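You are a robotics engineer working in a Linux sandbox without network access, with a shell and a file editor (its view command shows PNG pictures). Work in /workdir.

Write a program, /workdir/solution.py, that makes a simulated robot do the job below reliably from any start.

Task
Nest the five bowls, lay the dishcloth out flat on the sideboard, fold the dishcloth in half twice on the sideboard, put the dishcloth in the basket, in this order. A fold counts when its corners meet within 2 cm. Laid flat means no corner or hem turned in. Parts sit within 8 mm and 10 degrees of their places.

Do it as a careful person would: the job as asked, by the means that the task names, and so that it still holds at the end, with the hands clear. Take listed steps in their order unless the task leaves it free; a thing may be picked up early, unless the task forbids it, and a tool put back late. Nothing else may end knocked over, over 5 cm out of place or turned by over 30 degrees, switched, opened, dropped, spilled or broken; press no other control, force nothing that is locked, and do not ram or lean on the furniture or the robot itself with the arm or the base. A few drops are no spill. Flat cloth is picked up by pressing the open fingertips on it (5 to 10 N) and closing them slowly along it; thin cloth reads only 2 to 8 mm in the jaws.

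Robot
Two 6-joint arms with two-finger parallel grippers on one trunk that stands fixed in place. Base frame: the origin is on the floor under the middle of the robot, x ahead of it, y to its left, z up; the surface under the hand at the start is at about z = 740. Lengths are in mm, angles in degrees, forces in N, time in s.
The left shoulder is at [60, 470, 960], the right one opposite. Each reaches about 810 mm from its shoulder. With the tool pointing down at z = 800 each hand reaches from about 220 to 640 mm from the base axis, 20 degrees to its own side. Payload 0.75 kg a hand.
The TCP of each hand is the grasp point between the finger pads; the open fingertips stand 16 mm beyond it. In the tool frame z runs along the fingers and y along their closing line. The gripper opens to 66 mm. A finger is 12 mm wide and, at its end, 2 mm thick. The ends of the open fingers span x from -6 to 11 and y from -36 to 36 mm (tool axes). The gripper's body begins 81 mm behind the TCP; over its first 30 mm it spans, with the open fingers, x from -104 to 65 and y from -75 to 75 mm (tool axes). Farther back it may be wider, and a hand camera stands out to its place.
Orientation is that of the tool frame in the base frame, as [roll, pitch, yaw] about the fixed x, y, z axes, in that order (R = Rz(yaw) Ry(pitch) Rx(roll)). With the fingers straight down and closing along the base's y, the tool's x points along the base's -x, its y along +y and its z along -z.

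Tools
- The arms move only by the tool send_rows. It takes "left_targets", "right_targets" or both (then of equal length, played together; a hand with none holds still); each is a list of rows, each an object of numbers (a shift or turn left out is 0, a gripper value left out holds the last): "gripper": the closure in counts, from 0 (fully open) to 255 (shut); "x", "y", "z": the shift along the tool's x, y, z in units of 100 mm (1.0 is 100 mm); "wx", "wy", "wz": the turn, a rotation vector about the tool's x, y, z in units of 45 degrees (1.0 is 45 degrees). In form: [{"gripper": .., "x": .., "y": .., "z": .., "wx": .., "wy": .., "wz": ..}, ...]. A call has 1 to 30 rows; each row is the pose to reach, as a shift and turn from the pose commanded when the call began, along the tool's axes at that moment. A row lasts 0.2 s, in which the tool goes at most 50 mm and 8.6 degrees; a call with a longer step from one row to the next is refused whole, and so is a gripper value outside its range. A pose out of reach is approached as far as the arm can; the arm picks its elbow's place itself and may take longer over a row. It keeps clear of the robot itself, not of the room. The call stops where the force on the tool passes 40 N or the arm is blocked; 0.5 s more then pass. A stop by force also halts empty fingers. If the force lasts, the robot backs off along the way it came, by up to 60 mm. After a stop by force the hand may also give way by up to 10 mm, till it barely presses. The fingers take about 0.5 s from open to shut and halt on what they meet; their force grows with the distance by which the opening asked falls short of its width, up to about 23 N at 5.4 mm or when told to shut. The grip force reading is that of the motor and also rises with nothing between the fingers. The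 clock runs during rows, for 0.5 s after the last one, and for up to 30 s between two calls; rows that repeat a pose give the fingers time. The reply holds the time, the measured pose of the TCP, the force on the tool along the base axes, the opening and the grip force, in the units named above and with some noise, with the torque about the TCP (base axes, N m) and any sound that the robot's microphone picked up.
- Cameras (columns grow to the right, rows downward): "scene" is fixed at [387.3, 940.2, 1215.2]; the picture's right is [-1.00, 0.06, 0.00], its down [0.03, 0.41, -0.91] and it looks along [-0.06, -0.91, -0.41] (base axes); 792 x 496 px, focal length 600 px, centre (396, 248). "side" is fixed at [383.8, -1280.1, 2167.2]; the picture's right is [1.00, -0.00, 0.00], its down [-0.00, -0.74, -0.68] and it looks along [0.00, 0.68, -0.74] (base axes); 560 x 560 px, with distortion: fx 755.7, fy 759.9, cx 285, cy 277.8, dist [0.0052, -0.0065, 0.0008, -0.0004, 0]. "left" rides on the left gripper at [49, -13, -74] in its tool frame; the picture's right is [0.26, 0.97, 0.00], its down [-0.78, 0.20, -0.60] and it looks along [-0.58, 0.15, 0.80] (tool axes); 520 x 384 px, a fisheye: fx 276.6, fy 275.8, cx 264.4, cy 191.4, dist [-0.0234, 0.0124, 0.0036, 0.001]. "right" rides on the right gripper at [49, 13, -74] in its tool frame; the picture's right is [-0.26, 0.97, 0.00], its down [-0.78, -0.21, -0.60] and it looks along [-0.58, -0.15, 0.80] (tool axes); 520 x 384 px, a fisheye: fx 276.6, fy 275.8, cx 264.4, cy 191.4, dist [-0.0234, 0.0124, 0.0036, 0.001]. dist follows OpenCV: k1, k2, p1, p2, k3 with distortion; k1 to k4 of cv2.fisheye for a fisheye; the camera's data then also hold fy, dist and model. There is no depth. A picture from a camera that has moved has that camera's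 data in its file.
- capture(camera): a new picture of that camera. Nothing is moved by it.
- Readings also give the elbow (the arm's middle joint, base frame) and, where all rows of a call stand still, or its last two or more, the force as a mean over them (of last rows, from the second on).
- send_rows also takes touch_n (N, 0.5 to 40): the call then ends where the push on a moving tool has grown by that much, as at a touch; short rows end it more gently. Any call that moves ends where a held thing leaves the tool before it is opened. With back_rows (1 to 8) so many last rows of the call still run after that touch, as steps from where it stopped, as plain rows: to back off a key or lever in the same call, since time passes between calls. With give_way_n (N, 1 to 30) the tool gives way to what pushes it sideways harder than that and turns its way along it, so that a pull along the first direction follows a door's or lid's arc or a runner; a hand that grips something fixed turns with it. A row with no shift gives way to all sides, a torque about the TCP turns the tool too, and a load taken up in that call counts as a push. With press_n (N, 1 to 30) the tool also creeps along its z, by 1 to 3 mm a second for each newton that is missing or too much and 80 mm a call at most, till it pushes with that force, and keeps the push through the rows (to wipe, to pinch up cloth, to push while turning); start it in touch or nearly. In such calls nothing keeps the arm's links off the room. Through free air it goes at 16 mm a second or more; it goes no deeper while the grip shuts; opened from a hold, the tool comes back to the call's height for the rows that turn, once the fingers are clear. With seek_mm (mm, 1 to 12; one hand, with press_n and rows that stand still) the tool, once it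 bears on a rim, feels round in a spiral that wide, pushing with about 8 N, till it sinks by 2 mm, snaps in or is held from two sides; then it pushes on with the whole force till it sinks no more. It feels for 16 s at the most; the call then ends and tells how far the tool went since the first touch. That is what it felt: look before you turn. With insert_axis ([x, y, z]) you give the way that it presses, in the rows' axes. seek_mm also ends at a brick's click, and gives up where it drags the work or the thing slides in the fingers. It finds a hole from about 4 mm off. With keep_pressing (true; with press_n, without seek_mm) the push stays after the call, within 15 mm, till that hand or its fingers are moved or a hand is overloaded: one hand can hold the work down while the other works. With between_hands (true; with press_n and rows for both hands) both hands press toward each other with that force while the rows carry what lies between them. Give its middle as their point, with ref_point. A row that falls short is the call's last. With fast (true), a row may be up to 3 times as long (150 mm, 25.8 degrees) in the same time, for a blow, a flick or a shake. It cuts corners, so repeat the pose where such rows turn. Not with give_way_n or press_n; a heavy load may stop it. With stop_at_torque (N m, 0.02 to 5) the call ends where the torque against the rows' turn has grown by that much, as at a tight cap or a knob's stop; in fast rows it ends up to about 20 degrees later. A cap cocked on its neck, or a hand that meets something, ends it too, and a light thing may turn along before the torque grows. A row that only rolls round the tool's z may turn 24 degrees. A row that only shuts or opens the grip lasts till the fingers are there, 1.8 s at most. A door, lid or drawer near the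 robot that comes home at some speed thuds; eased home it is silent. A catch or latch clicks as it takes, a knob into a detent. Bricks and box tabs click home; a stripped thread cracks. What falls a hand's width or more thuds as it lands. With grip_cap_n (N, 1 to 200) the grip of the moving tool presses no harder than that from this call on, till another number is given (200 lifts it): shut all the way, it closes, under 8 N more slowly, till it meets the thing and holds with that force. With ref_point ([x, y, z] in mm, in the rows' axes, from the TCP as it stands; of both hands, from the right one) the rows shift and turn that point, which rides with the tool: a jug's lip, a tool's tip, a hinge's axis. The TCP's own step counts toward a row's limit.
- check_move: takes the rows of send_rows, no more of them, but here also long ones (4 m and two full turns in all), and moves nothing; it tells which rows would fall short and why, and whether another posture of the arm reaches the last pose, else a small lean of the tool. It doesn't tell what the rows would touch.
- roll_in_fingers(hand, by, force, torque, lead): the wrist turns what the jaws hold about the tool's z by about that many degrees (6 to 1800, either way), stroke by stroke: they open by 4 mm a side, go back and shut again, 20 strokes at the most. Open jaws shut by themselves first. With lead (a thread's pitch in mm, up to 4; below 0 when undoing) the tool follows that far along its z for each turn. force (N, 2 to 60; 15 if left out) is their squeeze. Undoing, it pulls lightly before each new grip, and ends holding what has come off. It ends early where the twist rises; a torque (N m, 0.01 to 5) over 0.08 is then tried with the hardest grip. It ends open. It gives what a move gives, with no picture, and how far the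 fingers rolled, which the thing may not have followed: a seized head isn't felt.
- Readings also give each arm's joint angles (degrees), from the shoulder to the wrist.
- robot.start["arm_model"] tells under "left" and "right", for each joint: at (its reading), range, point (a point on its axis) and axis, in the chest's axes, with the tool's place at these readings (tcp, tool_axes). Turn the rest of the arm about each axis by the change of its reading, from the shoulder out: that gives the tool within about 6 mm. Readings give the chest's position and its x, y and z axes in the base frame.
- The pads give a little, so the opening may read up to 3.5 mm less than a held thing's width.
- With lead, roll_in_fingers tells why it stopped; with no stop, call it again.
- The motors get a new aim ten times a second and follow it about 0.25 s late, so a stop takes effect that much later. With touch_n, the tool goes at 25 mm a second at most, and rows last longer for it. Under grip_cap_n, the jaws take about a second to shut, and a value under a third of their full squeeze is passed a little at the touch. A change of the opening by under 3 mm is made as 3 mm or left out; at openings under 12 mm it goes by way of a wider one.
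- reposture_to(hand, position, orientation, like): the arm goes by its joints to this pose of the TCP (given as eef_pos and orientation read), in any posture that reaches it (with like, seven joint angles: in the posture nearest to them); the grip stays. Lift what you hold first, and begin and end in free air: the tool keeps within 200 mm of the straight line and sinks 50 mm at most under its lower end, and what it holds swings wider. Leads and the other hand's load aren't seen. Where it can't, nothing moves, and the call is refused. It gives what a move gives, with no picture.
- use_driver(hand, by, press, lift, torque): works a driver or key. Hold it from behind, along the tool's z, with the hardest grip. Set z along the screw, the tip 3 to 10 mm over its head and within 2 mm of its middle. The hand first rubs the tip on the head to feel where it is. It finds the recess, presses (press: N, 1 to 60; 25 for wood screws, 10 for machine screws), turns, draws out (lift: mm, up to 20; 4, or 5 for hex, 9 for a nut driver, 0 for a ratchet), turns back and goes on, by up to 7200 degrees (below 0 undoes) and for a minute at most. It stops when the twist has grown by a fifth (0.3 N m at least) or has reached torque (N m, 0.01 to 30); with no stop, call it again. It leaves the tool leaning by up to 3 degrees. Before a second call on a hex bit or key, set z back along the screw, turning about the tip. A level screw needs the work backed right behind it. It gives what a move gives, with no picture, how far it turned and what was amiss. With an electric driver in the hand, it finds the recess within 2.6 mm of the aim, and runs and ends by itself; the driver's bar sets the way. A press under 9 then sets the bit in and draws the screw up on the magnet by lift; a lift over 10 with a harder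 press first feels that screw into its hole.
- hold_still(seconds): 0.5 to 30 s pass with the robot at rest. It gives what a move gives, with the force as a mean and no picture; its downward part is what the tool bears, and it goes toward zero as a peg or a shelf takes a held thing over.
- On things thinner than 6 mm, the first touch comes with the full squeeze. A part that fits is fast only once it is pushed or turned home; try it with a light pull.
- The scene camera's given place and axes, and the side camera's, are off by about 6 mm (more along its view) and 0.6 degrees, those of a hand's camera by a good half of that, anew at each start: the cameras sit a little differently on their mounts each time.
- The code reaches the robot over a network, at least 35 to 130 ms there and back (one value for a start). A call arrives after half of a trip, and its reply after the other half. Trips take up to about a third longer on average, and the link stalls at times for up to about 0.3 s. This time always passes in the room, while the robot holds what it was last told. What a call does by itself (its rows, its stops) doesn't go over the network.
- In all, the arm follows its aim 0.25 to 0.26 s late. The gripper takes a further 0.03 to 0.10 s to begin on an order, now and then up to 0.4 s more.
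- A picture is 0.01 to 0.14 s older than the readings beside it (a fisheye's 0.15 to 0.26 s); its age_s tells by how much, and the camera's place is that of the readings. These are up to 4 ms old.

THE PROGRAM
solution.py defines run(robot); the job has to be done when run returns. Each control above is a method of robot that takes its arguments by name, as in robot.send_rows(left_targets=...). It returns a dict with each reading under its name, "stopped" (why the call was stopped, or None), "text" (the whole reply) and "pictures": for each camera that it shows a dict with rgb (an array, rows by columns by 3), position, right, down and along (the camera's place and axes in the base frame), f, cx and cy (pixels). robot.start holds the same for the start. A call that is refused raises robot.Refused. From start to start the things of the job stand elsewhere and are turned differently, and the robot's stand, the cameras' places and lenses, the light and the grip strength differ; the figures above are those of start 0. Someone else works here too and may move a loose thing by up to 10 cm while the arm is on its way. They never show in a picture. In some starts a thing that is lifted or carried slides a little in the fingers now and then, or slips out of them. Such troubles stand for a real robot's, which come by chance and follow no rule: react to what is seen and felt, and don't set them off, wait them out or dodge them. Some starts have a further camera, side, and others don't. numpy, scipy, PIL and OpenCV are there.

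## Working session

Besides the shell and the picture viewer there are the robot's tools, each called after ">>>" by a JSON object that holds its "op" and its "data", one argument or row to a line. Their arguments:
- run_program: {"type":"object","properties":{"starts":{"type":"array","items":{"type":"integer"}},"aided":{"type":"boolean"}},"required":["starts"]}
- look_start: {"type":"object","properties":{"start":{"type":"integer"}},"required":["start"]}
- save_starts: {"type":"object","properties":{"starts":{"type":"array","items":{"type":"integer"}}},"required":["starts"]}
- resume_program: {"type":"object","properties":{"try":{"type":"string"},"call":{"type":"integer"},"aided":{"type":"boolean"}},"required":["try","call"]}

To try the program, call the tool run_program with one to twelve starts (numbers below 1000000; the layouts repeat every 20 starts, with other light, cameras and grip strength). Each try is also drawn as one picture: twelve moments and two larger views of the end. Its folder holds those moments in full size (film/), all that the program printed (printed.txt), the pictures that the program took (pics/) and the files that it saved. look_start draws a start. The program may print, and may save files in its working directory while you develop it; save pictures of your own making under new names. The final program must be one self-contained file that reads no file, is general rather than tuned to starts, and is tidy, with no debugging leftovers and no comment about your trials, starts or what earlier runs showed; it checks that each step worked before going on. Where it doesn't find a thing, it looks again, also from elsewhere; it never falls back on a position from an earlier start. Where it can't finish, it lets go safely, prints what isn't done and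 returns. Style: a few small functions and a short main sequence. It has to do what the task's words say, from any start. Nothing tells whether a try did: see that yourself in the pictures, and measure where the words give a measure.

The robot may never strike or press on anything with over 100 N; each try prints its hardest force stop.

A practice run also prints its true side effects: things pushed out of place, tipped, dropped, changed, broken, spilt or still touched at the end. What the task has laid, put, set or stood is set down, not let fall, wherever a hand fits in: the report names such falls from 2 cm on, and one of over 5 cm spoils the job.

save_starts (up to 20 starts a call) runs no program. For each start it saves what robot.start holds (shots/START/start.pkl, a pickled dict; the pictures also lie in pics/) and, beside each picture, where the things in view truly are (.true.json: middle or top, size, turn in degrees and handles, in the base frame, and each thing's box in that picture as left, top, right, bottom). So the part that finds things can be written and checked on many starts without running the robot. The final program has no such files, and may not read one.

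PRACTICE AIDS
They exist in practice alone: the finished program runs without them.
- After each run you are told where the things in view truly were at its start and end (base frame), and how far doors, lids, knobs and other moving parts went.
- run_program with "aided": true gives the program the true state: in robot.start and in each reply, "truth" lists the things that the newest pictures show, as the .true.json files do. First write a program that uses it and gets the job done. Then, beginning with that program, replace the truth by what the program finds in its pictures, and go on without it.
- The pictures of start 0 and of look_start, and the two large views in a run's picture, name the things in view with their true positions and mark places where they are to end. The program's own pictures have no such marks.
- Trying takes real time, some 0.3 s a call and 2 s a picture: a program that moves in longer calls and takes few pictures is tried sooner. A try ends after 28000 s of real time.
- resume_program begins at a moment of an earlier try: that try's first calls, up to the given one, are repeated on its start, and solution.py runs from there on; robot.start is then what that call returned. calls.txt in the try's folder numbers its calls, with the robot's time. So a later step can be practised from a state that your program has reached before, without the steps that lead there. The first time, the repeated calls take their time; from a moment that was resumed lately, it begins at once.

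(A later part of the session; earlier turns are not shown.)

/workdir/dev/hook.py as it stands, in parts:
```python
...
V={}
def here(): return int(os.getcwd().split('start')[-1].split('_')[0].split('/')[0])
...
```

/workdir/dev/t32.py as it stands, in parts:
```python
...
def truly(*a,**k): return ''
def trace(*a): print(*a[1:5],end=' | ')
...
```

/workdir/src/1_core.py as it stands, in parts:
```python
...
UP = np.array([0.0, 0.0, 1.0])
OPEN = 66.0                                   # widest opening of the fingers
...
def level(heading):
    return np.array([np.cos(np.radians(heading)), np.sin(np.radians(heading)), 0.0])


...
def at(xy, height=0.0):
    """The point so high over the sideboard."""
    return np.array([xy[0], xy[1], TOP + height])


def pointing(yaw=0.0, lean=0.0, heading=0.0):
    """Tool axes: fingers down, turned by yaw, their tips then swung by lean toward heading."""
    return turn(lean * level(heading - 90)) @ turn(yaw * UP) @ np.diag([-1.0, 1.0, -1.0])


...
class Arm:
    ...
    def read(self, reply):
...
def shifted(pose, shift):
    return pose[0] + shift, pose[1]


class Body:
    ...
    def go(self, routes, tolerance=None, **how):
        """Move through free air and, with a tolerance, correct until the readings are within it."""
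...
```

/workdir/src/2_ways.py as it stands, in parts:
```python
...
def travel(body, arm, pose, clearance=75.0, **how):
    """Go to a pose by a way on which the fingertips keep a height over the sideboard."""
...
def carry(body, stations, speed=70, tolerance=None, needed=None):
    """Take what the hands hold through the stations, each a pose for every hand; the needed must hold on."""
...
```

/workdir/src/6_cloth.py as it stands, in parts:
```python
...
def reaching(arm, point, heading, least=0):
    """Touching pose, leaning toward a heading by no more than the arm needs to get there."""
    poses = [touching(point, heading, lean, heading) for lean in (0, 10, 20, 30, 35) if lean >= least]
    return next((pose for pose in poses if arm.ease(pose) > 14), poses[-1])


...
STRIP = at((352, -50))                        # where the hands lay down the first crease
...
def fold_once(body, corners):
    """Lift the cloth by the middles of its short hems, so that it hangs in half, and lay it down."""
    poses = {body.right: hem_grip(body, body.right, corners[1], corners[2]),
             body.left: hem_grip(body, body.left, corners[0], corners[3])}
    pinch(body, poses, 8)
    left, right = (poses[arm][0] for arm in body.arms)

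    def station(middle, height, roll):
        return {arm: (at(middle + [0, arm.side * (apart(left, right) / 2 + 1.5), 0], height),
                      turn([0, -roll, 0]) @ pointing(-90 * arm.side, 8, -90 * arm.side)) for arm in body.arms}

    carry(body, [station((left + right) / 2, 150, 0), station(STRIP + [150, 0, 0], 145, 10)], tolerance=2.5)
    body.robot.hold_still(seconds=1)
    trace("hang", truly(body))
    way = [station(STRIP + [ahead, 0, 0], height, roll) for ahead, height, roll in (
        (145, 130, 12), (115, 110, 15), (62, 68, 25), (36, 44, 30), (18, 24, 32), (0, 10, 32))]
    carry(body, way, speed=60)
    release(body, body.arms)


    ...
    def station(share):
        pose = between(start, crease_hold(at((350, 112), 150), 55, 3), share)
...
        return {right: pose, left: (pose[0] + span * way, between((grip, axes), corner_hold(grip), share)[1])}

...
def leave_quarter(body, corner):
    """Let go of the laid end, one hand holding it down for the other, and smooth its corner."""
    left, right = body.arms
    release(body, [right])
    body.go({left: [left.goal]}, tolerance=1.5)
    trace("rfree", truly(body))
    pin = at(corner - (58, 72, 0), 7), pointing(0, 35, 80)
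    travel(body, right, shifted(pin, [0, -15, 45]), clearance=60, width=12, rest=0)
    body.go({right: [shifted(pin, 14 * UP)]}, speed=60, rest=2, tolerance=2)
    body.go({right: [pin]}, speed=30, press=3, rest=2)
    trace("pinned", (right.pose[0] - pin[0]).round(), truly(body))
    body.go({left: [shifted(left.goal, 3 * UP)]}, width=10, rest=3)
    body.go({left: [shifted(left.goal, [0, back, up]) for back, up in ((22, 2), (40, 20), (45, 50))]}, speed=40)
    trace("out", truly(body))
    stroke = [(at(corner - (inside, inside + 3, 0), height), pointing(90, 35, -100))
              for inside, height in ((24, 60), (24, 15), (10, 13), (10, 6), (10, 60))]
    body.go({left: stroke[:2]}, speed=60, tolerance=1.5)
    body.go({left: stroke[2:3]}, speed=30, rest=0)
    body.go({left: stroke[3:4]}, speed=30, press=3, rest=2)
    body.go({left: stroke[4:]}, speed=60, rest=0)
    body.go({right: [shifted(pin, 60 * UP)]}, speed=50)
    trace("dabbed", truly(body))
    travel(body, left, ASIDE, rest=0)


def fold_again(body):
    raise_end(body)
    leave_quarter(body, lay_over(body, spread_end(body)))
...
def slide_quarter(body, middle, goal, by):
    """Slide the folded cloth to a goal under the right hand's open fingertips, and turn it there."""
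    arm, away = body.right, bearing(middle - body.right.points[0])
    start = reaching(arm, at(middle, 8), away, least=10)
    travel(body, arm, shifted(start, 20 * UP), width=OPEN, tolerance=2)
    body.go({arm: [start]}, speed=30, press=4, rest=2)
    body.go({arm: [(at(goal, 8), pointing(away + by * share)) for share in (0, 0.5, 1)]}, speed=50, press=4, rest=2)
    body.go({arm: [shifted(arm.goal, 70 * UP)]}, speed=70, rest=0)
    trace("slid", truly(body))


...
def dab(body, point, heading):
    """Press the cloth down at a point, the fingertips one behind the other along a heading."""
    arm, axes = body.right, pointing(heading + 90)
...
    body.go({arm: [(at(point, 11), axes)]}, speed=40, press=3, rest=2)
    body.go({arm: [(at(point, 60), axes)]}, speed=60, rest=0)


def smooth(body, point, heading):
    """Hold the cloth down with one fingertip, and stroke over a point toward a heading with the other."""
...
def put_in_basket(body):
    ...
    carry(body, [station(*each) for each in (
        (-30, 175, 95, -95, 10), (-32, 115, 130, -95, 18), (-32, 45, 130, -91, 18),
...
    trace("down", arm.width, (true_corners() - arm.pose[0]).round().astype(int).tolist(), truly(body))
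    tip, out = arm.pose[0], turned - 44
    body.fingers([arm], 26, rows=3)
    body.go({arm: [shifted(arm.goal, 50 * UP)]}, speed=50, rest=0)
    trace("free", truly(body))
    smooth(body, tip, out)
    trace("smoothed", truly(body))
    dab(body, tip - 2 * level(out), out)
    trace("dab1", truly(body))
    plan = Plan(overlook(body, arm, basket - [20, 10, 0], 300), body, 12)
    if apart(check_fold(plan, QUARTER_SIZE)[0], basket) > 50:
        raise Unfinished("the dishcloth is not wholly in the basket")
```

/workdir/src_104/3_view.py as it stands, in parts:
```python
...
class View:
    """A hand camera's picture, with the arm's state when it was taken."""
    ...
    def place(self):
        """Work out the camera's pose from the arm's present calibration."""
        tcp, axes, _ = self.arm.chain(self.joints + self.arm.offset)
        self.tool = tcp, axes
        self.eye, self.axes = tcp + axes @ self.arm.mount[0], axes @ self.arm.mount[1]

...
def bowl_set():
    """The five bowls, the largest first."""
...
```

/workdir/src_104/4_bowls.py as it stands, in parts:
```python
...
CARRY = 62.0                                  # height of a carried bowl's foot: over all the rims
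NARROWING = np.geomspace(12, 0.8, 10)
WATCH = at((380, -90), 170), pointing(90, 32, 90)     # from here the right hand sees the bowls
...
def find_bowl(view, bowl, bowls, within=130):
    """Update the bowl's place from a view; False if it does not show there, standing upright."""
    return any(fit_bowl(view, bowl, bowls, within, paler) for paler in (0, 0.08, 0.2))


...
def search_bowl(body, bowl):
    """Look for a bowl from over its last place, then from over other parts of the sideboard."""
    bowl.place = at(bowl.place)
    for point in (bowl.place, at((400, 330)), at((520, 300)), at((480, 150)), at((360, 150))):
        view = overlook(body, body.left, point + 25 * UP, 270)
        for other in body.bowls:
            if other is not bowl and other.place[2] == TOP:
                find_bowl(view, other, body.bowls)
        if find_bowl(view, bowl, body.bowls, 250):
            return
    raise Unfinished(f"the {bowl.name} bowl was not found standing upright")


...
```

```bash
cd /workdir && cp -r src src_105 && python3 - <<'E'
def sub(f,a,b,n=1):
    s=open(f).read(); assert s.count(a)==n,(f,a,s.count(a)); open(f,'w').write(s.replace(a,b))
f='src/4_bowls.py'
sub(f,'''    """Look for a bowl from over its last place, then from over other parts of the sideboard."""
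    bowl.place = at(bowl.place)
    for point in (bowl.place, at''','''    """Look for a bowl, on the sideboard or perched on others: over its last place first, then elsewhere."""
    last = at(bowl.place)
    for point in (last, at''')
sub(f,'''        if find_bowl(view, bowl, body.bowls, 250):
            return
''','''        for height in (0, PERCH):
            bowl.place = at(last, height)
            if find_bowl(view, bowl, body.bowls, 250):
                return
''')
sub(f,'''NARROWING =''','''PERCH = 41.0                                  # and of one that has slipped onto the smaller bowls' rims
NARROWING =''')
f='src/6_cloth.py'
sub(f,'''    start = reaching(arm, at(middle, 8), away, least=10)
    travel(body, arm, shifted(start, 20 * UP), width=OPEN, tolerance=2)
    body.go({arm: [start]}, speed=30, press=4, rest=2)
    body.go({arm: [(at(goal, 8), pointing(away + by * share)) for share in (0, 0.5, 1)]}, speed=50, press=4, rest=2)
''','''    start = reaching(arm, at(middle, 6), away, least=10)
    travel(body, arm, shifted(start, 22 * UP), width=OPEN, tolerance=2)
    body.go({arm: [start]}, speed=30, press=7, rest=2)
    body.go({arm: [(at(goal, 6), pointing(away + by * share)) for share in (0, 0.5, 1)]}, speed=50, press=7, rest=2)
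''')
sub(f,'''    body.go({left: stroke[4:]}, speed=60, rest=0)
''','''    body.go({left: stroke[4:]}, speed=60, rest=0)
    trace("first", truly(body))
    stroke = [(at(corner - (inside, inside + 3, 0), height), pointing(90, 35, -100))
              for inside, height in ((38, 25), (38, 7), (8, 7), (8, 60))]
    body.go({left: stroke[:1]}, speed=60, tolerance=2)
    body.go({left: stroke[1:3]}, speed=30, press=V['iron'], rest=2)
    body.go({left: stroke[3:]}, speed=60, rest=0)
''')
sub(f,'''    smooth(body, tip, out)
    trace("smoothed", truly(body))
    dab(body, tip - 2 * level(out), out)
    trace("dab1", truly(body))
''','''    smooth(body, tip, out + V['way'])
    trace("smoothed", truly(body))
    smooth(body, tip, out + 35 - V['way'])
    trace("again", truly(body))
    dab(body, tip - 2 * level(out), out)
    trace("dab1", truly(body))
    way = [(at(tip + [x, 14, 0], h), pointing(0)) for x, h in ((-45, 50), (-45, 11), (-30, 11), (-30, 60))]
    body.go({arm: way[:1]}, speed=60, width=12, tolerance=2)
    body.go({arm: way[1:3]}, speed=30, press=V['iron'] - 1, rest=2)
    body.go({arm: way[3:]}, speed=60, rest=0)
    trace("dragged", truly(body))
''')
sub(f,'''    carry(body, [station((left + right) / 2, 150, 0), station(STRIP + [150, 0, 0], 145, 10)], tolerance=2.5)
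''','''    carry(body, [station((left + right) / 2, 150, 0), station(STRIP + [150, 0, 0], 145, 10)], tolerance=2.5)
''')
E
cat > dev/n30.py <<'E'
def vary(robot):
    k=here()
    V.update(way=[0,35][k%2],iron=[2,4][k//2%2])
    trace('V',dict(V))
E
cat > /tmp/t229.py <<'E'
import json,glob,cv2,numpy as np,types
exec(''.join(open(f).read() for f in sorted(glob.glob('/workdir/src/[1-4]_*.py')))); trace=lambda*a:0
P={'blue':(341,278),'green':(400,280),'yellow':(438,360),'orange':(471,265),'red':(559,148)}
for f in sorted(glob.glob('/workdir/runs/105_start229/pics/*_left.png'))[-7:]:
    j=json.load(open(f[:-3]+'json')); j['rgb']=cv2.imread(f)[...,::-1].copy()
    eye=np.array(j['position']); ax=Rotation.from_matrix(np.array([j[k] for k in('right','down','along')]).T).as_matrix()
    M=Rotation.from_matrix(np.array([[0.26,0.97,0],[-0.78,0.20,-0.60],[-0.58,0.15,0.80]]).T).as_matrix(); T=ax@M.T; m=np.array([49,-13,-74.])
    arm=types.SimpleNamespace(joints=np.zeros(6),offset=np.zeros(6),width=66,mount=(m,M),chain=lambda q:(eye-T@m,T,0))
    v=View(j,arm); bs=bowl_set(); out=[]
    for b in bs: b.place=at(P[b.name])
    for h in (0,20,30,41,50):
        bs[1].place=at(P['green'],h); ok=find_bowl(v,bs[1],bs,250); out.append((h,bs[1].place.round().tolist() if ok else None))
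    print(f[-12:],out)
E
python3 /tmp/t229.py; sh dev/build.sh n30.py
```

```text
065_left.png [(0, None), (20, None), (30, [447.0, 305.0, 770.0]), (41, [441.0, 306.0, 781.0]), (50, [432.0, 305.0, 790.0])]
068_left.png [(0, None), (20, None), (30, [447.0, 302.0, 770.0]), (41, [443.0, 303.0, 781.0]), (50, [436.0, 302.0, 790.0])]
070_left.png [(0, None), (20, [451.0, 304.0, 760.0]), (30, [447.0, 303.0, 770.0]), (41, [442.0, 303.0, 781.0]), (50, [437.0, 301.0, 790.0])]
072_left.png [(0, None), (20, [455.0, 305.0, 760.0]), (30, [450.0, 305.0, 770.0]), (41, [444.0, 305.0, 781.0]), (50, [439.0, 304.0, 790.0])]
074_left.png [(0, None), (20, [450.0, 305.0, 760.0]), (30, [447.0, 305.0, 770.0]), (41, [444.0, 305.0, 781.0]), (50, [441.0, 304.0, 790.0])]
077_left.png [(0, None), (20, [444.0, 320.0, 760.0]), (30, [445.0, 309.0, 770.0]), (41, [444.0, 298.0, 781.0]), (50, [447.0, 289.0, 790.0])]
079_left.png [(0, None), (20, None), (30, None), (41, None), (50, None)]
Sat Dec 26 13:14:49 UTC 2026
```

```bash
cd /workdir; wc -l src/*.py solution.py; cat src/6_cloth.py; cat dev/n30.py
```

```text
   331 src/1_core.py
    63 src/2_ways.py
   292 src/3_view.py
   204 src/4_bowls.py
   154 src/5_cloth_view.py
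   475 src/6_cloth.py
    35 src/7_main.py
  1622 solution.py
  3176 total
# ---------------------------------------------------------------- laying the cloth flat

FLAT = at((420, 5))                           # middle of the cloth when it lies spread
OUTWARD = (135, -135, -45, 45)                # to its corners: near left, near right, far right, far left


def touching(point, yaw, lean, heading):
    """Pose in which the lower edge of the leaning fingertips is at the point's height."""
    return point + UP * 5.5 * np.sin(np.radians(abs(lean))), pointing(yaw, lean, heading)


def reaching(arm, point, heading, least=0):
    """Touching pose, leaning toward a heading by no more than the arm needs to get there."""
    poses = [touching(point, heading, lean, heading) for lean in (0, 10, 20, 30, 35) if lean >= least]
    return next((pose for pose in poses if arm.ease(pose) > 14), poses[-1])


def draw(body, corners):
    """Press a fingertip on each of the corners {index: place} and slide it to where it belongs."""
    starts, ends = {}, {}
    for index, corner in corners.items():
        arm, out = body.left if OUTWARD[index] > 0 else body.right, level(OUTWARD[index])
        goal = FLAT + np.sign(out) * (BREADTH / 2, LENGTH / 2, 0) + 3 * out
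        start, end = (at(point - 24 * out, 2) for point in (corner, goal))
        farthest = max(start, end, key=lambda point: apart(point, arm.points[0]))
        away = bearing(farthest - arm.points[0])
        pose = reaching(arm, farthest, away)
        starts[arm], ends[arm] = shifted(pose, start - farthest), shifted(pose, end - farthest)
        travel(body, arm, shifted(starts[arm], 45 * UP), clearance=55, width=12, rest=0)
    body.go(raised(starts, 14), speed=80, tolerance=1.5)
    body.go(raised(starts, 2), speed=40, rest=0)
    body.go(raised(starts, 0), press=6)
    body.go(raised(ends, 0), press=6, speed=40, rest=2)
    body.go(raised(ends, 70), speed=70, rest=0)


def raised(poses, height):
    """Routes that take the hands to so high over their poses."""
    return {arm: [shifted(pose, height * UP)] for arm, pose in poses.items()}


def lies_flat(corners, plans):
    """Whether the cloth is as long, broad and large as it can be, and where it was drawn to."""
    sides = [apart(corners[i], corners[(i + 1) % 4]) for i in range(4)]
    area = np.any([plan.cloth for plan in plans], axis=0).sum() / (LENGTH * BREADTH)
    diagonals = [apart(corners[i], corners[i + 2]) for i in range(2)]
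    trace("flat?", np.round(sides), np.round(diagonals), round(area, 3), truly(body=None))
    return (min(np.array(sides) - 2 * (LENGTH, BREADTH)) > -11 and area > 0.91
            and min(diagonals) > np.hypot(LENGTH, BREADTH) - 12 and apart(np.mean(corners, axis=0), FLAT) < 20)


def lay_flat(body):
    """Draw the corners out, singly and then against each other, till the cloth lies flat; its corners."""
    plan = find_cloth(body)
    corners = [plan.corner(heading) for heading in OUTWARD]
    for count, indices in enumerate([(2,), (3,), (0,)] + [(3, 1), (2, 0)] * 5):
        if count >= 6:
            corners, plans = map(list, zip(*[see_corner(body, *each) for each in zip(OUTWARD, corners)]))
            if lies_flat(corners, plans + [find_cloth(body)]):
                return corners
        else:
            for index in indices:
                corners[index], _ = see_corner(body, OUTWARD[index], corners[index])
        draw(body, {index: corners[index] for index in indices})
        trace("drawn", indices, truly(body))
        for index in indices:
            corners[index] = FLAT + np.sign(level(OUTWARD[index])) * (BREADTH / 2, LENGTH / 2, 0)
    raise Unfinished("the dishcloth would not lie flat")


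# ---------------------------------------------------------------- pinching it up

def roll_of(axes):
    """By how many degrees the fingers' closing line is off level."""
    return np.degrees(np.arcsin(axes[2, 1]))


def press_level(body, poses, force, free):
    """Bear down with a force beyond the free loads, rolling each hand till both its fingertips bear."""
    goals, push = dict(poses), dict.fromkeys(poses, 0.6 * force)
    for _ in range(6):
        commands = {}
        for arm, goal in goals.items():
            commands[arm], arm.aim, arm.lead = arm.commands_along([goal] * 2, push[arm])
        body.send(commands)
        rolls = {arm: roll_of(arm.pose[1]) for arm in poses}
        lacks = {arm: force - (arm.load - free[arm]) for arm in poses}
        if max(map(abs, rolls.values())) < 0.3 and max(lacks.values()) < 1:
            break
        for arm, (tip, axes) in goals.items():
            if abs(rolls[arm]) >= 0.3:
                goals[arm] = tip, turn(-rolls[arm] * unit(np.cross(axes[:, 1], UP))) @ axes
            push[arm] += 0.7 * max(lacks[arm], 0)
    trace("press", [((arm.pose[0] - poses[arm][0]).round(1).tolist(), round(arm.load - free[arm], 1), round(rolls[arm], 2)) for arm in poses])


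def check_hold(arms):
    if not all(arm.holding for arm in arms):
        raise Mishap("the fingers did not catch the dishcloth")


def pinch(body, poses, force, squeeze=None):
    """Press the open fingertips on flat cloth and close them along it; on thick cloth, up to a squeeze."""
    arms = list(poses)
    body.go(raised(poses, 14), speed=80, tolerance=1.2)
    body.go(raised(poses, 4), speed=30)
    free = {arm: arm.load for arm in arms}
    for _ in range(3):
        press_level(body, poses, force, free)
        widths = [width for width in (58, 50, 41, 33, 25, 16, 8) if width < min(arm.width for arm in arms) - 4] + [0]
        if body.send({arm: [arm.command] * len(widths) for arm in arms}, widths):
            break
    trace("closed", [(arm.width, arm.squeeze, round(arm.load - free[arm], 1)) for arm in arms])
    if squeeze and any(arm.loose for arm in arms):
        body.send({arm: [arm.command] * 2 for arm in arms}, [0, 0], grip_cap_n=squeeze)
        trace("capped", [(arm.width, arm.squeeze) for arm in arms])
    if any(arm.loose for arm in arms):
        body.move(raised(poses, 3), rest=3)
        trace("eased", [(arm.width, arm.squeeze, round(arm.load - free[arm], 1), round(arm.pose[0][2] - poses[arm][0][2], 1)) for arm in arms])
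        body.tighten(arms)
        trace("tight", [(arm.width, arm.squeeze) for arm in arms])
    check_hold(arms)


def scoop(body, arm, pose, opening=44):
    """Close on a crease from its side, the lower fingertip staying down on the sideboard."""
    def opened(width, height=0):
        return shifted(pose, (height + abs(pose[1][2, 1]) * width / 2) * UP)

    travel(body, arm, opened(opening, 40), clearance=70, width=opening, rest=0)
    body.go({arm: [opened(opening, 12)]}, speed=60, tolerance=1.2)
    body.go({arm: [opened(opening)]}, speed=30, tolerance=1.5)
    widths = np.linspace(opening, 0, 7)[1:]
    commands, arm.aim, arm.lead = arm.commands_along([opened(width) for width in widths], 0)
    body.send({arm: commands}, list(widths))
    body.tighten([arm])
    trace("scooped", arm.width, (arm.pose[0] - pose[0]).round(1), truly(body))


def release(body, arms):
    """Open the fingers a little and draw them back along themselves."""
    body.fingers(arms, 18)
    body.go({arm: [shifted(arm.goal, -55 * arm.goal[1][:, 2])] for arm in arms}, speed=60, rest=0)


# ---------------------------------------------------------------- the first fold

SKEW = 7                                      # of the pinch, so that the halves hang without a lateral offset
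STRIP = at((352, -50))                        # where the hands lay down the first crease
STRIP_SIZE, QUARTER_SIZE = (BREADTH / 2, LENGTH), (BREADTH / 2, LENGTH / 2)


def hem_grip(body, arm, near, far):
    """Hover over the middle of the hem between two corners; the pose for pinching it there."""
    along = bearing(far - near)
    inward = along - 90 * arm.side
    middle = (near + far) / 2 + 19 * level(inward)
    travel(body, arm, shifted(touching(middle, inward - SKEW, 8, inward - SKEW), 45 * UP), 60, width=41, rest=2)
    view = body.look(arm)
    hem, border = Plan(view, body).edge(middle, inward + 180), nearest_border(view, middle, along)
    trace("hem", arm.name, round(apart(hem, middle), 1), None if border is None else (border - middle).round(1), truly(body))
    if abs(apart(hem, middle) - 19) > 14:
        raise Mishap("the dishcloth is no longer where it was laid")
    spot = (middle if border is None else border) + (19 - apart(hem, middle)) * level(inward)
    return touching(at(spot, 2), inward - SKEW, 8, inward - SKEW)


def fold_once(body, corners):
    """Lift the cloth by the middles of its short hems, so that it hangs in half, and lay it down."""
    poses = {body.right: hem_grip(body, body.right, corners[1], corners[2]),
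             body.left: hem_grip(body, body.left, corners[0], corners[3])}
    pinch(body, poses, 8)
    left, right = (poses[arm][0] for arm in body.arms)

    def station(middle, height, roll):
        return {arm: (at(middle + [0, arm.side * (apart(left, right) / 2 + 1.5), 0], height),
                      turn([0, -roll, 0]) @ pointing(-90 * arm.side, 8, -90 * arm.side)) for arm in body.arms}

    carry(body, [station((left + right) / 2, 150, 0), station(STRIP + [150, 0, 0], 145, 10)], tolerance=2.5)
    body.robot.hold_still(seconds=1)
    trace("hang", truly(body))
    way = [station(STRIP + [ahead, 0, 0], height, roll) for ahead, height, roll in (
        (145, 130, 12), (115, 110, 15), (62, 68, 25), (36, 44, 30), (18, 24, 32), (0, 10, 32))]
    carry(body, way, speed=60)
    release(body, body.arms)


def lay_flat_and_fold(body):
    corners = lay_flat(body)
    checkpoint(body, "flat", corners)
    fold_once(body, corners)
    checkpoint(body, "fold1")
    check_fold(find_cloth(body), STRIP_SIZE)


# ---------------------------------------------------------------- the second fold

ASIDE = at((400, 330), 170), pointing()       # where the left hand waits
INSET = 12                                    # how far from the long hems it holds the strip's end


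def crease_hold(point, lean=25, roll=25):
    """Right hand on the first crease: its tips swung along it by lean, and toward the hems by roll."""
    return point, turn([lean, 0, 0]) @ turn([0, -roll, 0]) @ pointing(90)


def corner_hold(point, dip=38):
    """Left hand on the strip's end, closing from above and below."""
    return point, pointing(0, 90 - dip, -90)


def raise_end(body):
    """Take the strip by the left end of its crease and raise that till the corners come off the top."""
    left, right = body.arms
    middle = check_fold(find_cloth(body), STRIP_SIZE)[0]
    plan = Plan(overlook(body, left, middle + [-35, LENGTH / 2 - 10, 0], 200), body)
    end = plan.edge(middle + [-20, LENGTH / 2 - 50, 0], 90)
    spot = at(Plan(plan.view, body, 14).edge(end - [0, 18, 0], 180) + [12, 0, 0], 4)
    trace("crease", end.round(1), spot.round(1), truly(body))
    travel(body, left, ASIDE, rest=0)
    for lower in (0, 3, 6):
        scoop(body, right, crease_hold(spot - lower * UP))
        if right.holding:
            break
    check_hold([right])
    way = [{right: crease_hold(at(spot + [x, y, 0], height), lean, roll)} for x, y, height, lean, roll in (
        (6, -4, 35, 27, 15), (14, -8, 55, 30, 5), (38, -20, 95, 36, -3), (48, -34, 140, 52, -5))]
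    carry(body, way, speed=60, tolerance=1.5)
    trace("raised", truly(body))


def corner_sight(body, pose, clearance):
    """Eye and line of sight from a pose to the corners that hang from the raised end."""
    travel(body, body.left, pose, clearance, width=OPEN, rest=2)
    plan = Plan(body.look(body.left), body, 0, red=0.11)
    return plan.view.eye, unit(plan.hanging_corner() - plan.view.eye)


def crossing(sights, guess):
    """The point nearest to lines of sight (eye, direction), held lightly to a guess."""
    weights, moments = 0.05 * np.eye(3), 0.05 * guess
    for eye, sight in sights:
        across = np.eye(3) - np.outer(sight, sight)
        weights, moments = weights + across, moments + across @ eye
    return np.linalg.solve(weights, moments)


def raised_corner(body):
    """Where the hanging corners are: roughly a hem's length from the right hand, then by a second sight."""
    top = body.right.pose[0]
    for allowed in (12, 12, 20):
        eye, sight = first = corner_sight(body, (at(top[:2] + (25, 62), 115), pointing(90, 35, -90)), 120)
        nearest = eye + sight * ((top - eye) @ sight)
        rough = nearest + sight * np.sqrt(max(129 ** 2 - np.sum((nearest - top) ** 2), 0))
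        leans = [pointing(90, lean, -100) for lean in range(50, 20, -3)]
        poses = [(rough + axes @ [8, 0, -55], axes) for axes in leans]
        second = corner_sight(body, next((pose for pose in poses if body.clears(pose)), poses[-1]), 0)
        corner = crossing([first, second], rough)
        trace("hanging", (corner - top).round(), (rough - corner).round(), (true_corners()[[0, 3]] - corner).round().astype(int).tolist(), truly(body))
        if np.linalg.norm(corner - rough) < allowed:
            return corner
    raise Mishap("the corners of the dishcloth do not hang as they should")


def grip_corner(body):
    """Close the left hand on the hanging corners, by their faces; the pose in which it holds them."""
    left, right = body.arms
    for deeper in (0, 5, 10):
        corner = raised_corner(body)
        hem = unit(corner - right.goal[0] - [0, 18, 0])
        normal = unit(np.cross(level(-90), hem))
        inward = np.cross(hem, normal)
        square = np.column_stack([-hem, -normal, inward])
        grip = corner - (INSET + deeper) * hem + (21 + deeper) * inward
        grip[2] = max(grip[2], TOP + 6 + 28 * abs(normal[2]))
        for twist in range(0, 60, 2):
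            axes = square @ turn([0, -twist, 0])
            before = grip - 42 * axes[:, 2], axes
            if body.clears((grip, axes)) and body.clears(before):
                break
        body.go({left: [before]}, speed=60, width=56, rest=0)
        body.go({left: [(grip, axes)]}, speed=40, tolerance=1.5)
        trace("round", twist, hem.round(2), normal.round(2), truly(body))
        body.fingers([left], 0, rows=7)
        body.tighten([left])
        trace("in", left.width, ((true_corners()[[0, 3]] - left.pose[0]) @ -square[:, [0, 2]]).round().astype(int).tolist(), truly(body))
        if left.holding:
            return grip, axes
        body.go({left: [before]}, speed=60, width=56, rest=0)
    raise Mishap("the fingers did not catch the corners of the dishcloth")


def spread_end(body):
    """Take the corners too and spread the raised end level between the hands; its span."""
    left, right = body.arms
    top, (grip, axes) = right.goal[0], grip_corner(body)
    span, start = np.linalg.norm(left.pose[0] - right.pose[0]) + 6, right.goal

    def station(share):
        pose = between(start, crease_hold(at((350, 112), 150), 55, 3), share)
        way = unit(grip - top + share * ([span, -3, 8] - grip + top))
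        return {right: pose, left: (pose[0] + span * way, between((grip, axes), corner_hold(grip), share)[1])}

    carry(body, [station(share) for share in (0.25, 0.5, 0.75, 1)], speed=60)
    trace("spread", round(span), truly(body))
    return span


def lay_over(body, span):
    """Hang the strip, lay its lower half down and bring the held end back over it; the corner's place."""
    left, right = body.arms

    def station(y, height, lean, dip=38, roll=3, x=350 + span, slack=0):
        drop = 16 * (1 - np.clip((y + 80) / 140, 0, 1) * (slack > 0))
        point = at((x, y), height + drop / 2)
        return {right: crease_hold(point + [slack - span, 3, 8 - drop], lean, roll), left: corner_hold(point, dip)}

    carry(body, [station(118, 210, 70, 44), station(135, 290, 85, 50), station(200, 336, 95, 56)], speed=80)
    trace("hang", truly(body))
    carry(body, [station(*each) for each in ((135, 316, 95, 56), (65, 296, 95, 52), (25, 270, 92, 48),
                                             (-18, 235, 90, 44), (-56, 195, 85, 42), (-80, 139, 80))])
    trace("turn", left.pose[0].round(), truly(body))
    x = 482
    carry(body, [station(*each, slack=4) for each in (
        (-42, 132, 68, 38, 0), (0, 112, 52, 38, -3), (32, 86, 38, 40, 0, 478))], speed=60, needed=[left])
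    for _ in range(3):
        carry(body, [station(50, 60, 32, 42, 6, x, 7)], speed=60, tolerance=1.5, needed=[left])
        base = Plan(body.look(left), body).left_corner()
        trace("hover", x, base.round(), (true_corners()[[1, 2]] - base)[:, :2].round().tolist(), truly(body))
        if x > base[0] + 4:
            break
        x = min(base[0] + 16, 520)
    if apart(base, at((475, 100))) > 65:
        raise Mishap("the lower half of the dishcloth did not land where it should")
    x, y, _ = base - [INSET + 1, 26, 0]
    carry(body, [station(y - 5, 32, 26, 38, 12, x, 7)], speed=50, tolerance=1.5, needed=[left])
    carry(body, [station(y, 14, 25, 38, 15, x, 7)], speed=40, tolerance=1.5, needed=[left])
    trace("low", left.pose[0].round(), truly(body))
    return base


def leave_quarter(body, corner):
    """Let go of the laid end, one hand holding it down for the other, and smooth its corner."""
    left, right = body.arms
    release(body, [right])
    body.go({left: [left.goal]}, tolerance=1.5)
    trace("rfree", truly(body))
    pin = at(corner - (58, 72, 0), 7), pointing(0, 35, 80)
    travel(body, right, shifted(pin, [0, -15, 45]), clearance=60, width=12, rest=0)
    body.go({right: [shifted(pin, 14 * UP)]}, speed=60, rest=2, tolerance=2)
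    body.go({right: [pin]}, speed=30, press=3, rest=2)
    trace("pinned", (right.pose[0] - pin[0]).round(), truly(body))
    body.go({left: [shifted(left.goal, 3 * UP)]}, width=10, rest=3)
    body.go({left: [shifted(left.goal, [0, back, up]) for back, up in ((22, 2), (40, 20), (45, 50))]}, speed=40)
    trace("out", truly(body))
    stroke = [(at(corner - (inside, inside + 3, 0), height), pointing(90, 35, -100))
              for inside, height in ((24, 60), (24, 15), (10, 13), (10, 6), (10, 60))]
    body.go({left: stroke[:2]}, speed=60, tolerance=1.5)
    body.go({left: stroke[2:3]}, speed=30, rest=0)
    body.go({left: stroke[3:4]}, speed=30, press=3, rest=2)
    body.go({left: stroke[4:]}, speed=60, rest=0)
    trace("first", truly(body))
    stroke = [(at(corner - (inside, inside + 3, 0), height), pointing(90, 35, -100))
              for inside, height in ((38, 25), (38, 7), (8, 7), (8, 60))]
    body.go({left: stroke[:1]}, speed=60, tolerance=2)
    body.go({left: stroke[1:3]}, speed=30, press=V['iron'], rest=2)
    body.go({left: stroke[3:]}, speed=60, rest=0)
    body.go({right: [shifted(pin, 60 * UP)]}, speed=50)
    trace("dabbed", truly(body))
    travel(body, left, ASIDE, rest=0)


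def fold_again(body):
    raise_end(body)
    leave_quarter(body, lay_over(body, spread_end(body)))
    checkpoint(body, "fold2")
    check_fold(find_cloth(body, (405, 10)), QUARTER_SIZE)


# ---------------------------------------------------------------- putting it in the basket

LENGTHWISE = -50                              # heading of the quarter's long side, its corners toward the basket


def slide_quarter(body, middle, goal, by):
    """Slide the folded cloth to a goal under the right hand's open fingertips, and turn it there."""
    arm, away = body.right, bearing(middle - body.right.points[0])
    start = reaching(arm, at(middle, 6), away, least=10)
    travel(body, arm, shifted(start, 22 * UP), width=OPEN, tolerance=2)
    body.go({arm: [start]}, speed=30, press=7, rest=2)
    body.go({arm: [(at(goal, 6), pointing(away + by * share)) for share in (0, 0.5, 1)]}, speed=50, press=7, rest=2)
    body.go({arm: [shifted(arm.goal, 70 * UP)]}, speed=70, rest=0)
    trace("slid", truly(body))


def face_basket(body, goal):
    """Bring the quarter to a goal, its four corners toward the basket; their place and outward heading."""
    place = (405, 10)
    for _ in range(5):
        plan = find_cloth(body, place)
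        middle, heading = check_fold(plan, QUARTER_SIZE)
        if middle[1] < goal[1] - 80:
            raise Unfinished("the dishcloth lies askew in or on the basket")
        along = (heading + 72) % 180 - 72
        if abs(along - LENGTHWISE) < 18 and apart(middle, goal) < 35:
            view = overlook(body, body.right, middle + 90 * level(along - 38), 220)
            return Plan(view, body, 4).square_corner(along - 45), along - 45
        slide_quarter(body, middle, goal, LENGTHWISE - along)
        place = goal
    raise Mishap("the folded dishcloth could not be turned toward the basket")


def dab(body, point, heading):
    """Press the cloth down at a point, the fingertips one behind the other along a heading."""
    arm, axes = body.right, pointing(heading + 90)
    body.go({arm: [(at(point, 55), axes)]}, speed=70, width=18, tolerance=2)
    body.go({arm: [(at(point, 11), axes)]}, speed=40, press=3, rest=2)
    body.go({arm: [(at(point, 60), axes)]}, speed=60, rest=0)


def smooth(body, point, heading):
    """Hold the cloth down with one fingertip, and stroke over a point toward a heading with the other."""
    arm, axes = body.right, pointing(heading + 90, 3, heading)

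    def opened(width, height):
        return at(point + (width / 2 - 42) * level(heading), height + width / 2 * abs(axes[2, 1])), axes

    body.go({arm: [opened(12, 55)]}, speed=70, width=12, tolerance=2)
    body.go({arm: [opened(12, 11)]}, speed=40, press=3, rest=2)
    trace("pin2", (arm.pose[0] - opened(12, 11)[0]).round(1), truly(body))
    widths = np.linspace(12, 58, 7)[1:]
    commands, arm.aim, arm.lead = arm.commands_along([opened(width, 11) for width in widths], 3)
    body.send({arm: commands}, list(widths))
    trace("stroked", (arm.pose[0] - opened(58, 11)[0]).round(1), truly(body))
    body.go({arm: [opened(58, 60)]}, speed=60, rest=0)


def put_in_basket(body):
    """Take the quarter by its four corners and draw it over the rim into the basket."""
    arm = body.right
    basket, turned = find_basket(body)

    def station(x, y, height, heading, lean):
        point = basket + x * level(turned) + y * level(turned + 90)
        return {arm: (at(point, height), pointing(turned + heading, lean, turned + heading))}

    corner, out = face_basket(body, basket + [-30, 272, 0])
    pose = at(corner - 17 * level(out)), pointing(out)
    travel(body, arm, shifted(pose, 40 * UP), clearance=70, width=OPEN, rest=0)
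    trace("over", round(out), (true_corners() - pose[0])[:, :2].round().astype(int).tolist(), truly(body))
    pinch(body, {arm: pose}, 5, squeeze=20)
    trace("beak", arm.width, (true_corners() - arm.pose[0]).round().astype(int).tolist(), truly(body))
    carry(body, [{arm: shifted(pose, 40 * UP)}], speed=40)
    carry(body, [station(*each) for each in (
        (-30, 175, 95, -95, 10), (-32, 115, 130, -95, 18), (-32, 45, 130, -91, 18),
        (-15, -24, 100, -78, 15), (25, -58, 58, -60, 8), (66, -65, 12, -44, 0))], speed=60, tolerance=2)
    trace("down", arm.width, (true_corners() - arm.pose[0]).round().astype(int).tolist(), truly(body))
    tip, out = arm.pose[0], turned - 44
    body.fingers([arm], 26, rows=3)
    body.go({arm: [shifted(arm.goal, 50 * UP)]}, speed=50, rest=0)
    trace("free", truly(body))
    smooth(body, tip, out + V['way'])
    trace("smoothed", truly(body))
    smooth(body, tip, out + 35 - V['way'])
    trace("again", truly(body))
    dab(body, tip - 2 * level(out), out)
    trace("dab1", truly(body))
    way = [(at(tip + [x, 14, 0], h), pointing(0)) for x, h in ((-45, 50), (-45, 11), (-30, 11), (-30, 60))]
    body.go({arm: way[:1]}, speed=60, width=12, tolerance=2)
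    body.go({arm: way[1:3]}, speed=30, press=V['iron'] - 1, rest=2)
    body.go({arm: way[3:]}, speed=60, rest=0)
    trace("dragged", truly(body))
    plan = Plan(overlook(body, arm, basket - [20, 10, 0], 300), body, 12)
    if apart(check_fold(plan, QUARTER_SIZE)[0], basket) > 50:
        raise Unfinished("the dishcloth is not wholly in the basket")
def vary(robot):
    k=here()
    V.update(way=[0,35][k%2],iron=[2,4][k//2%2])
    trace('V',dict(V))
```

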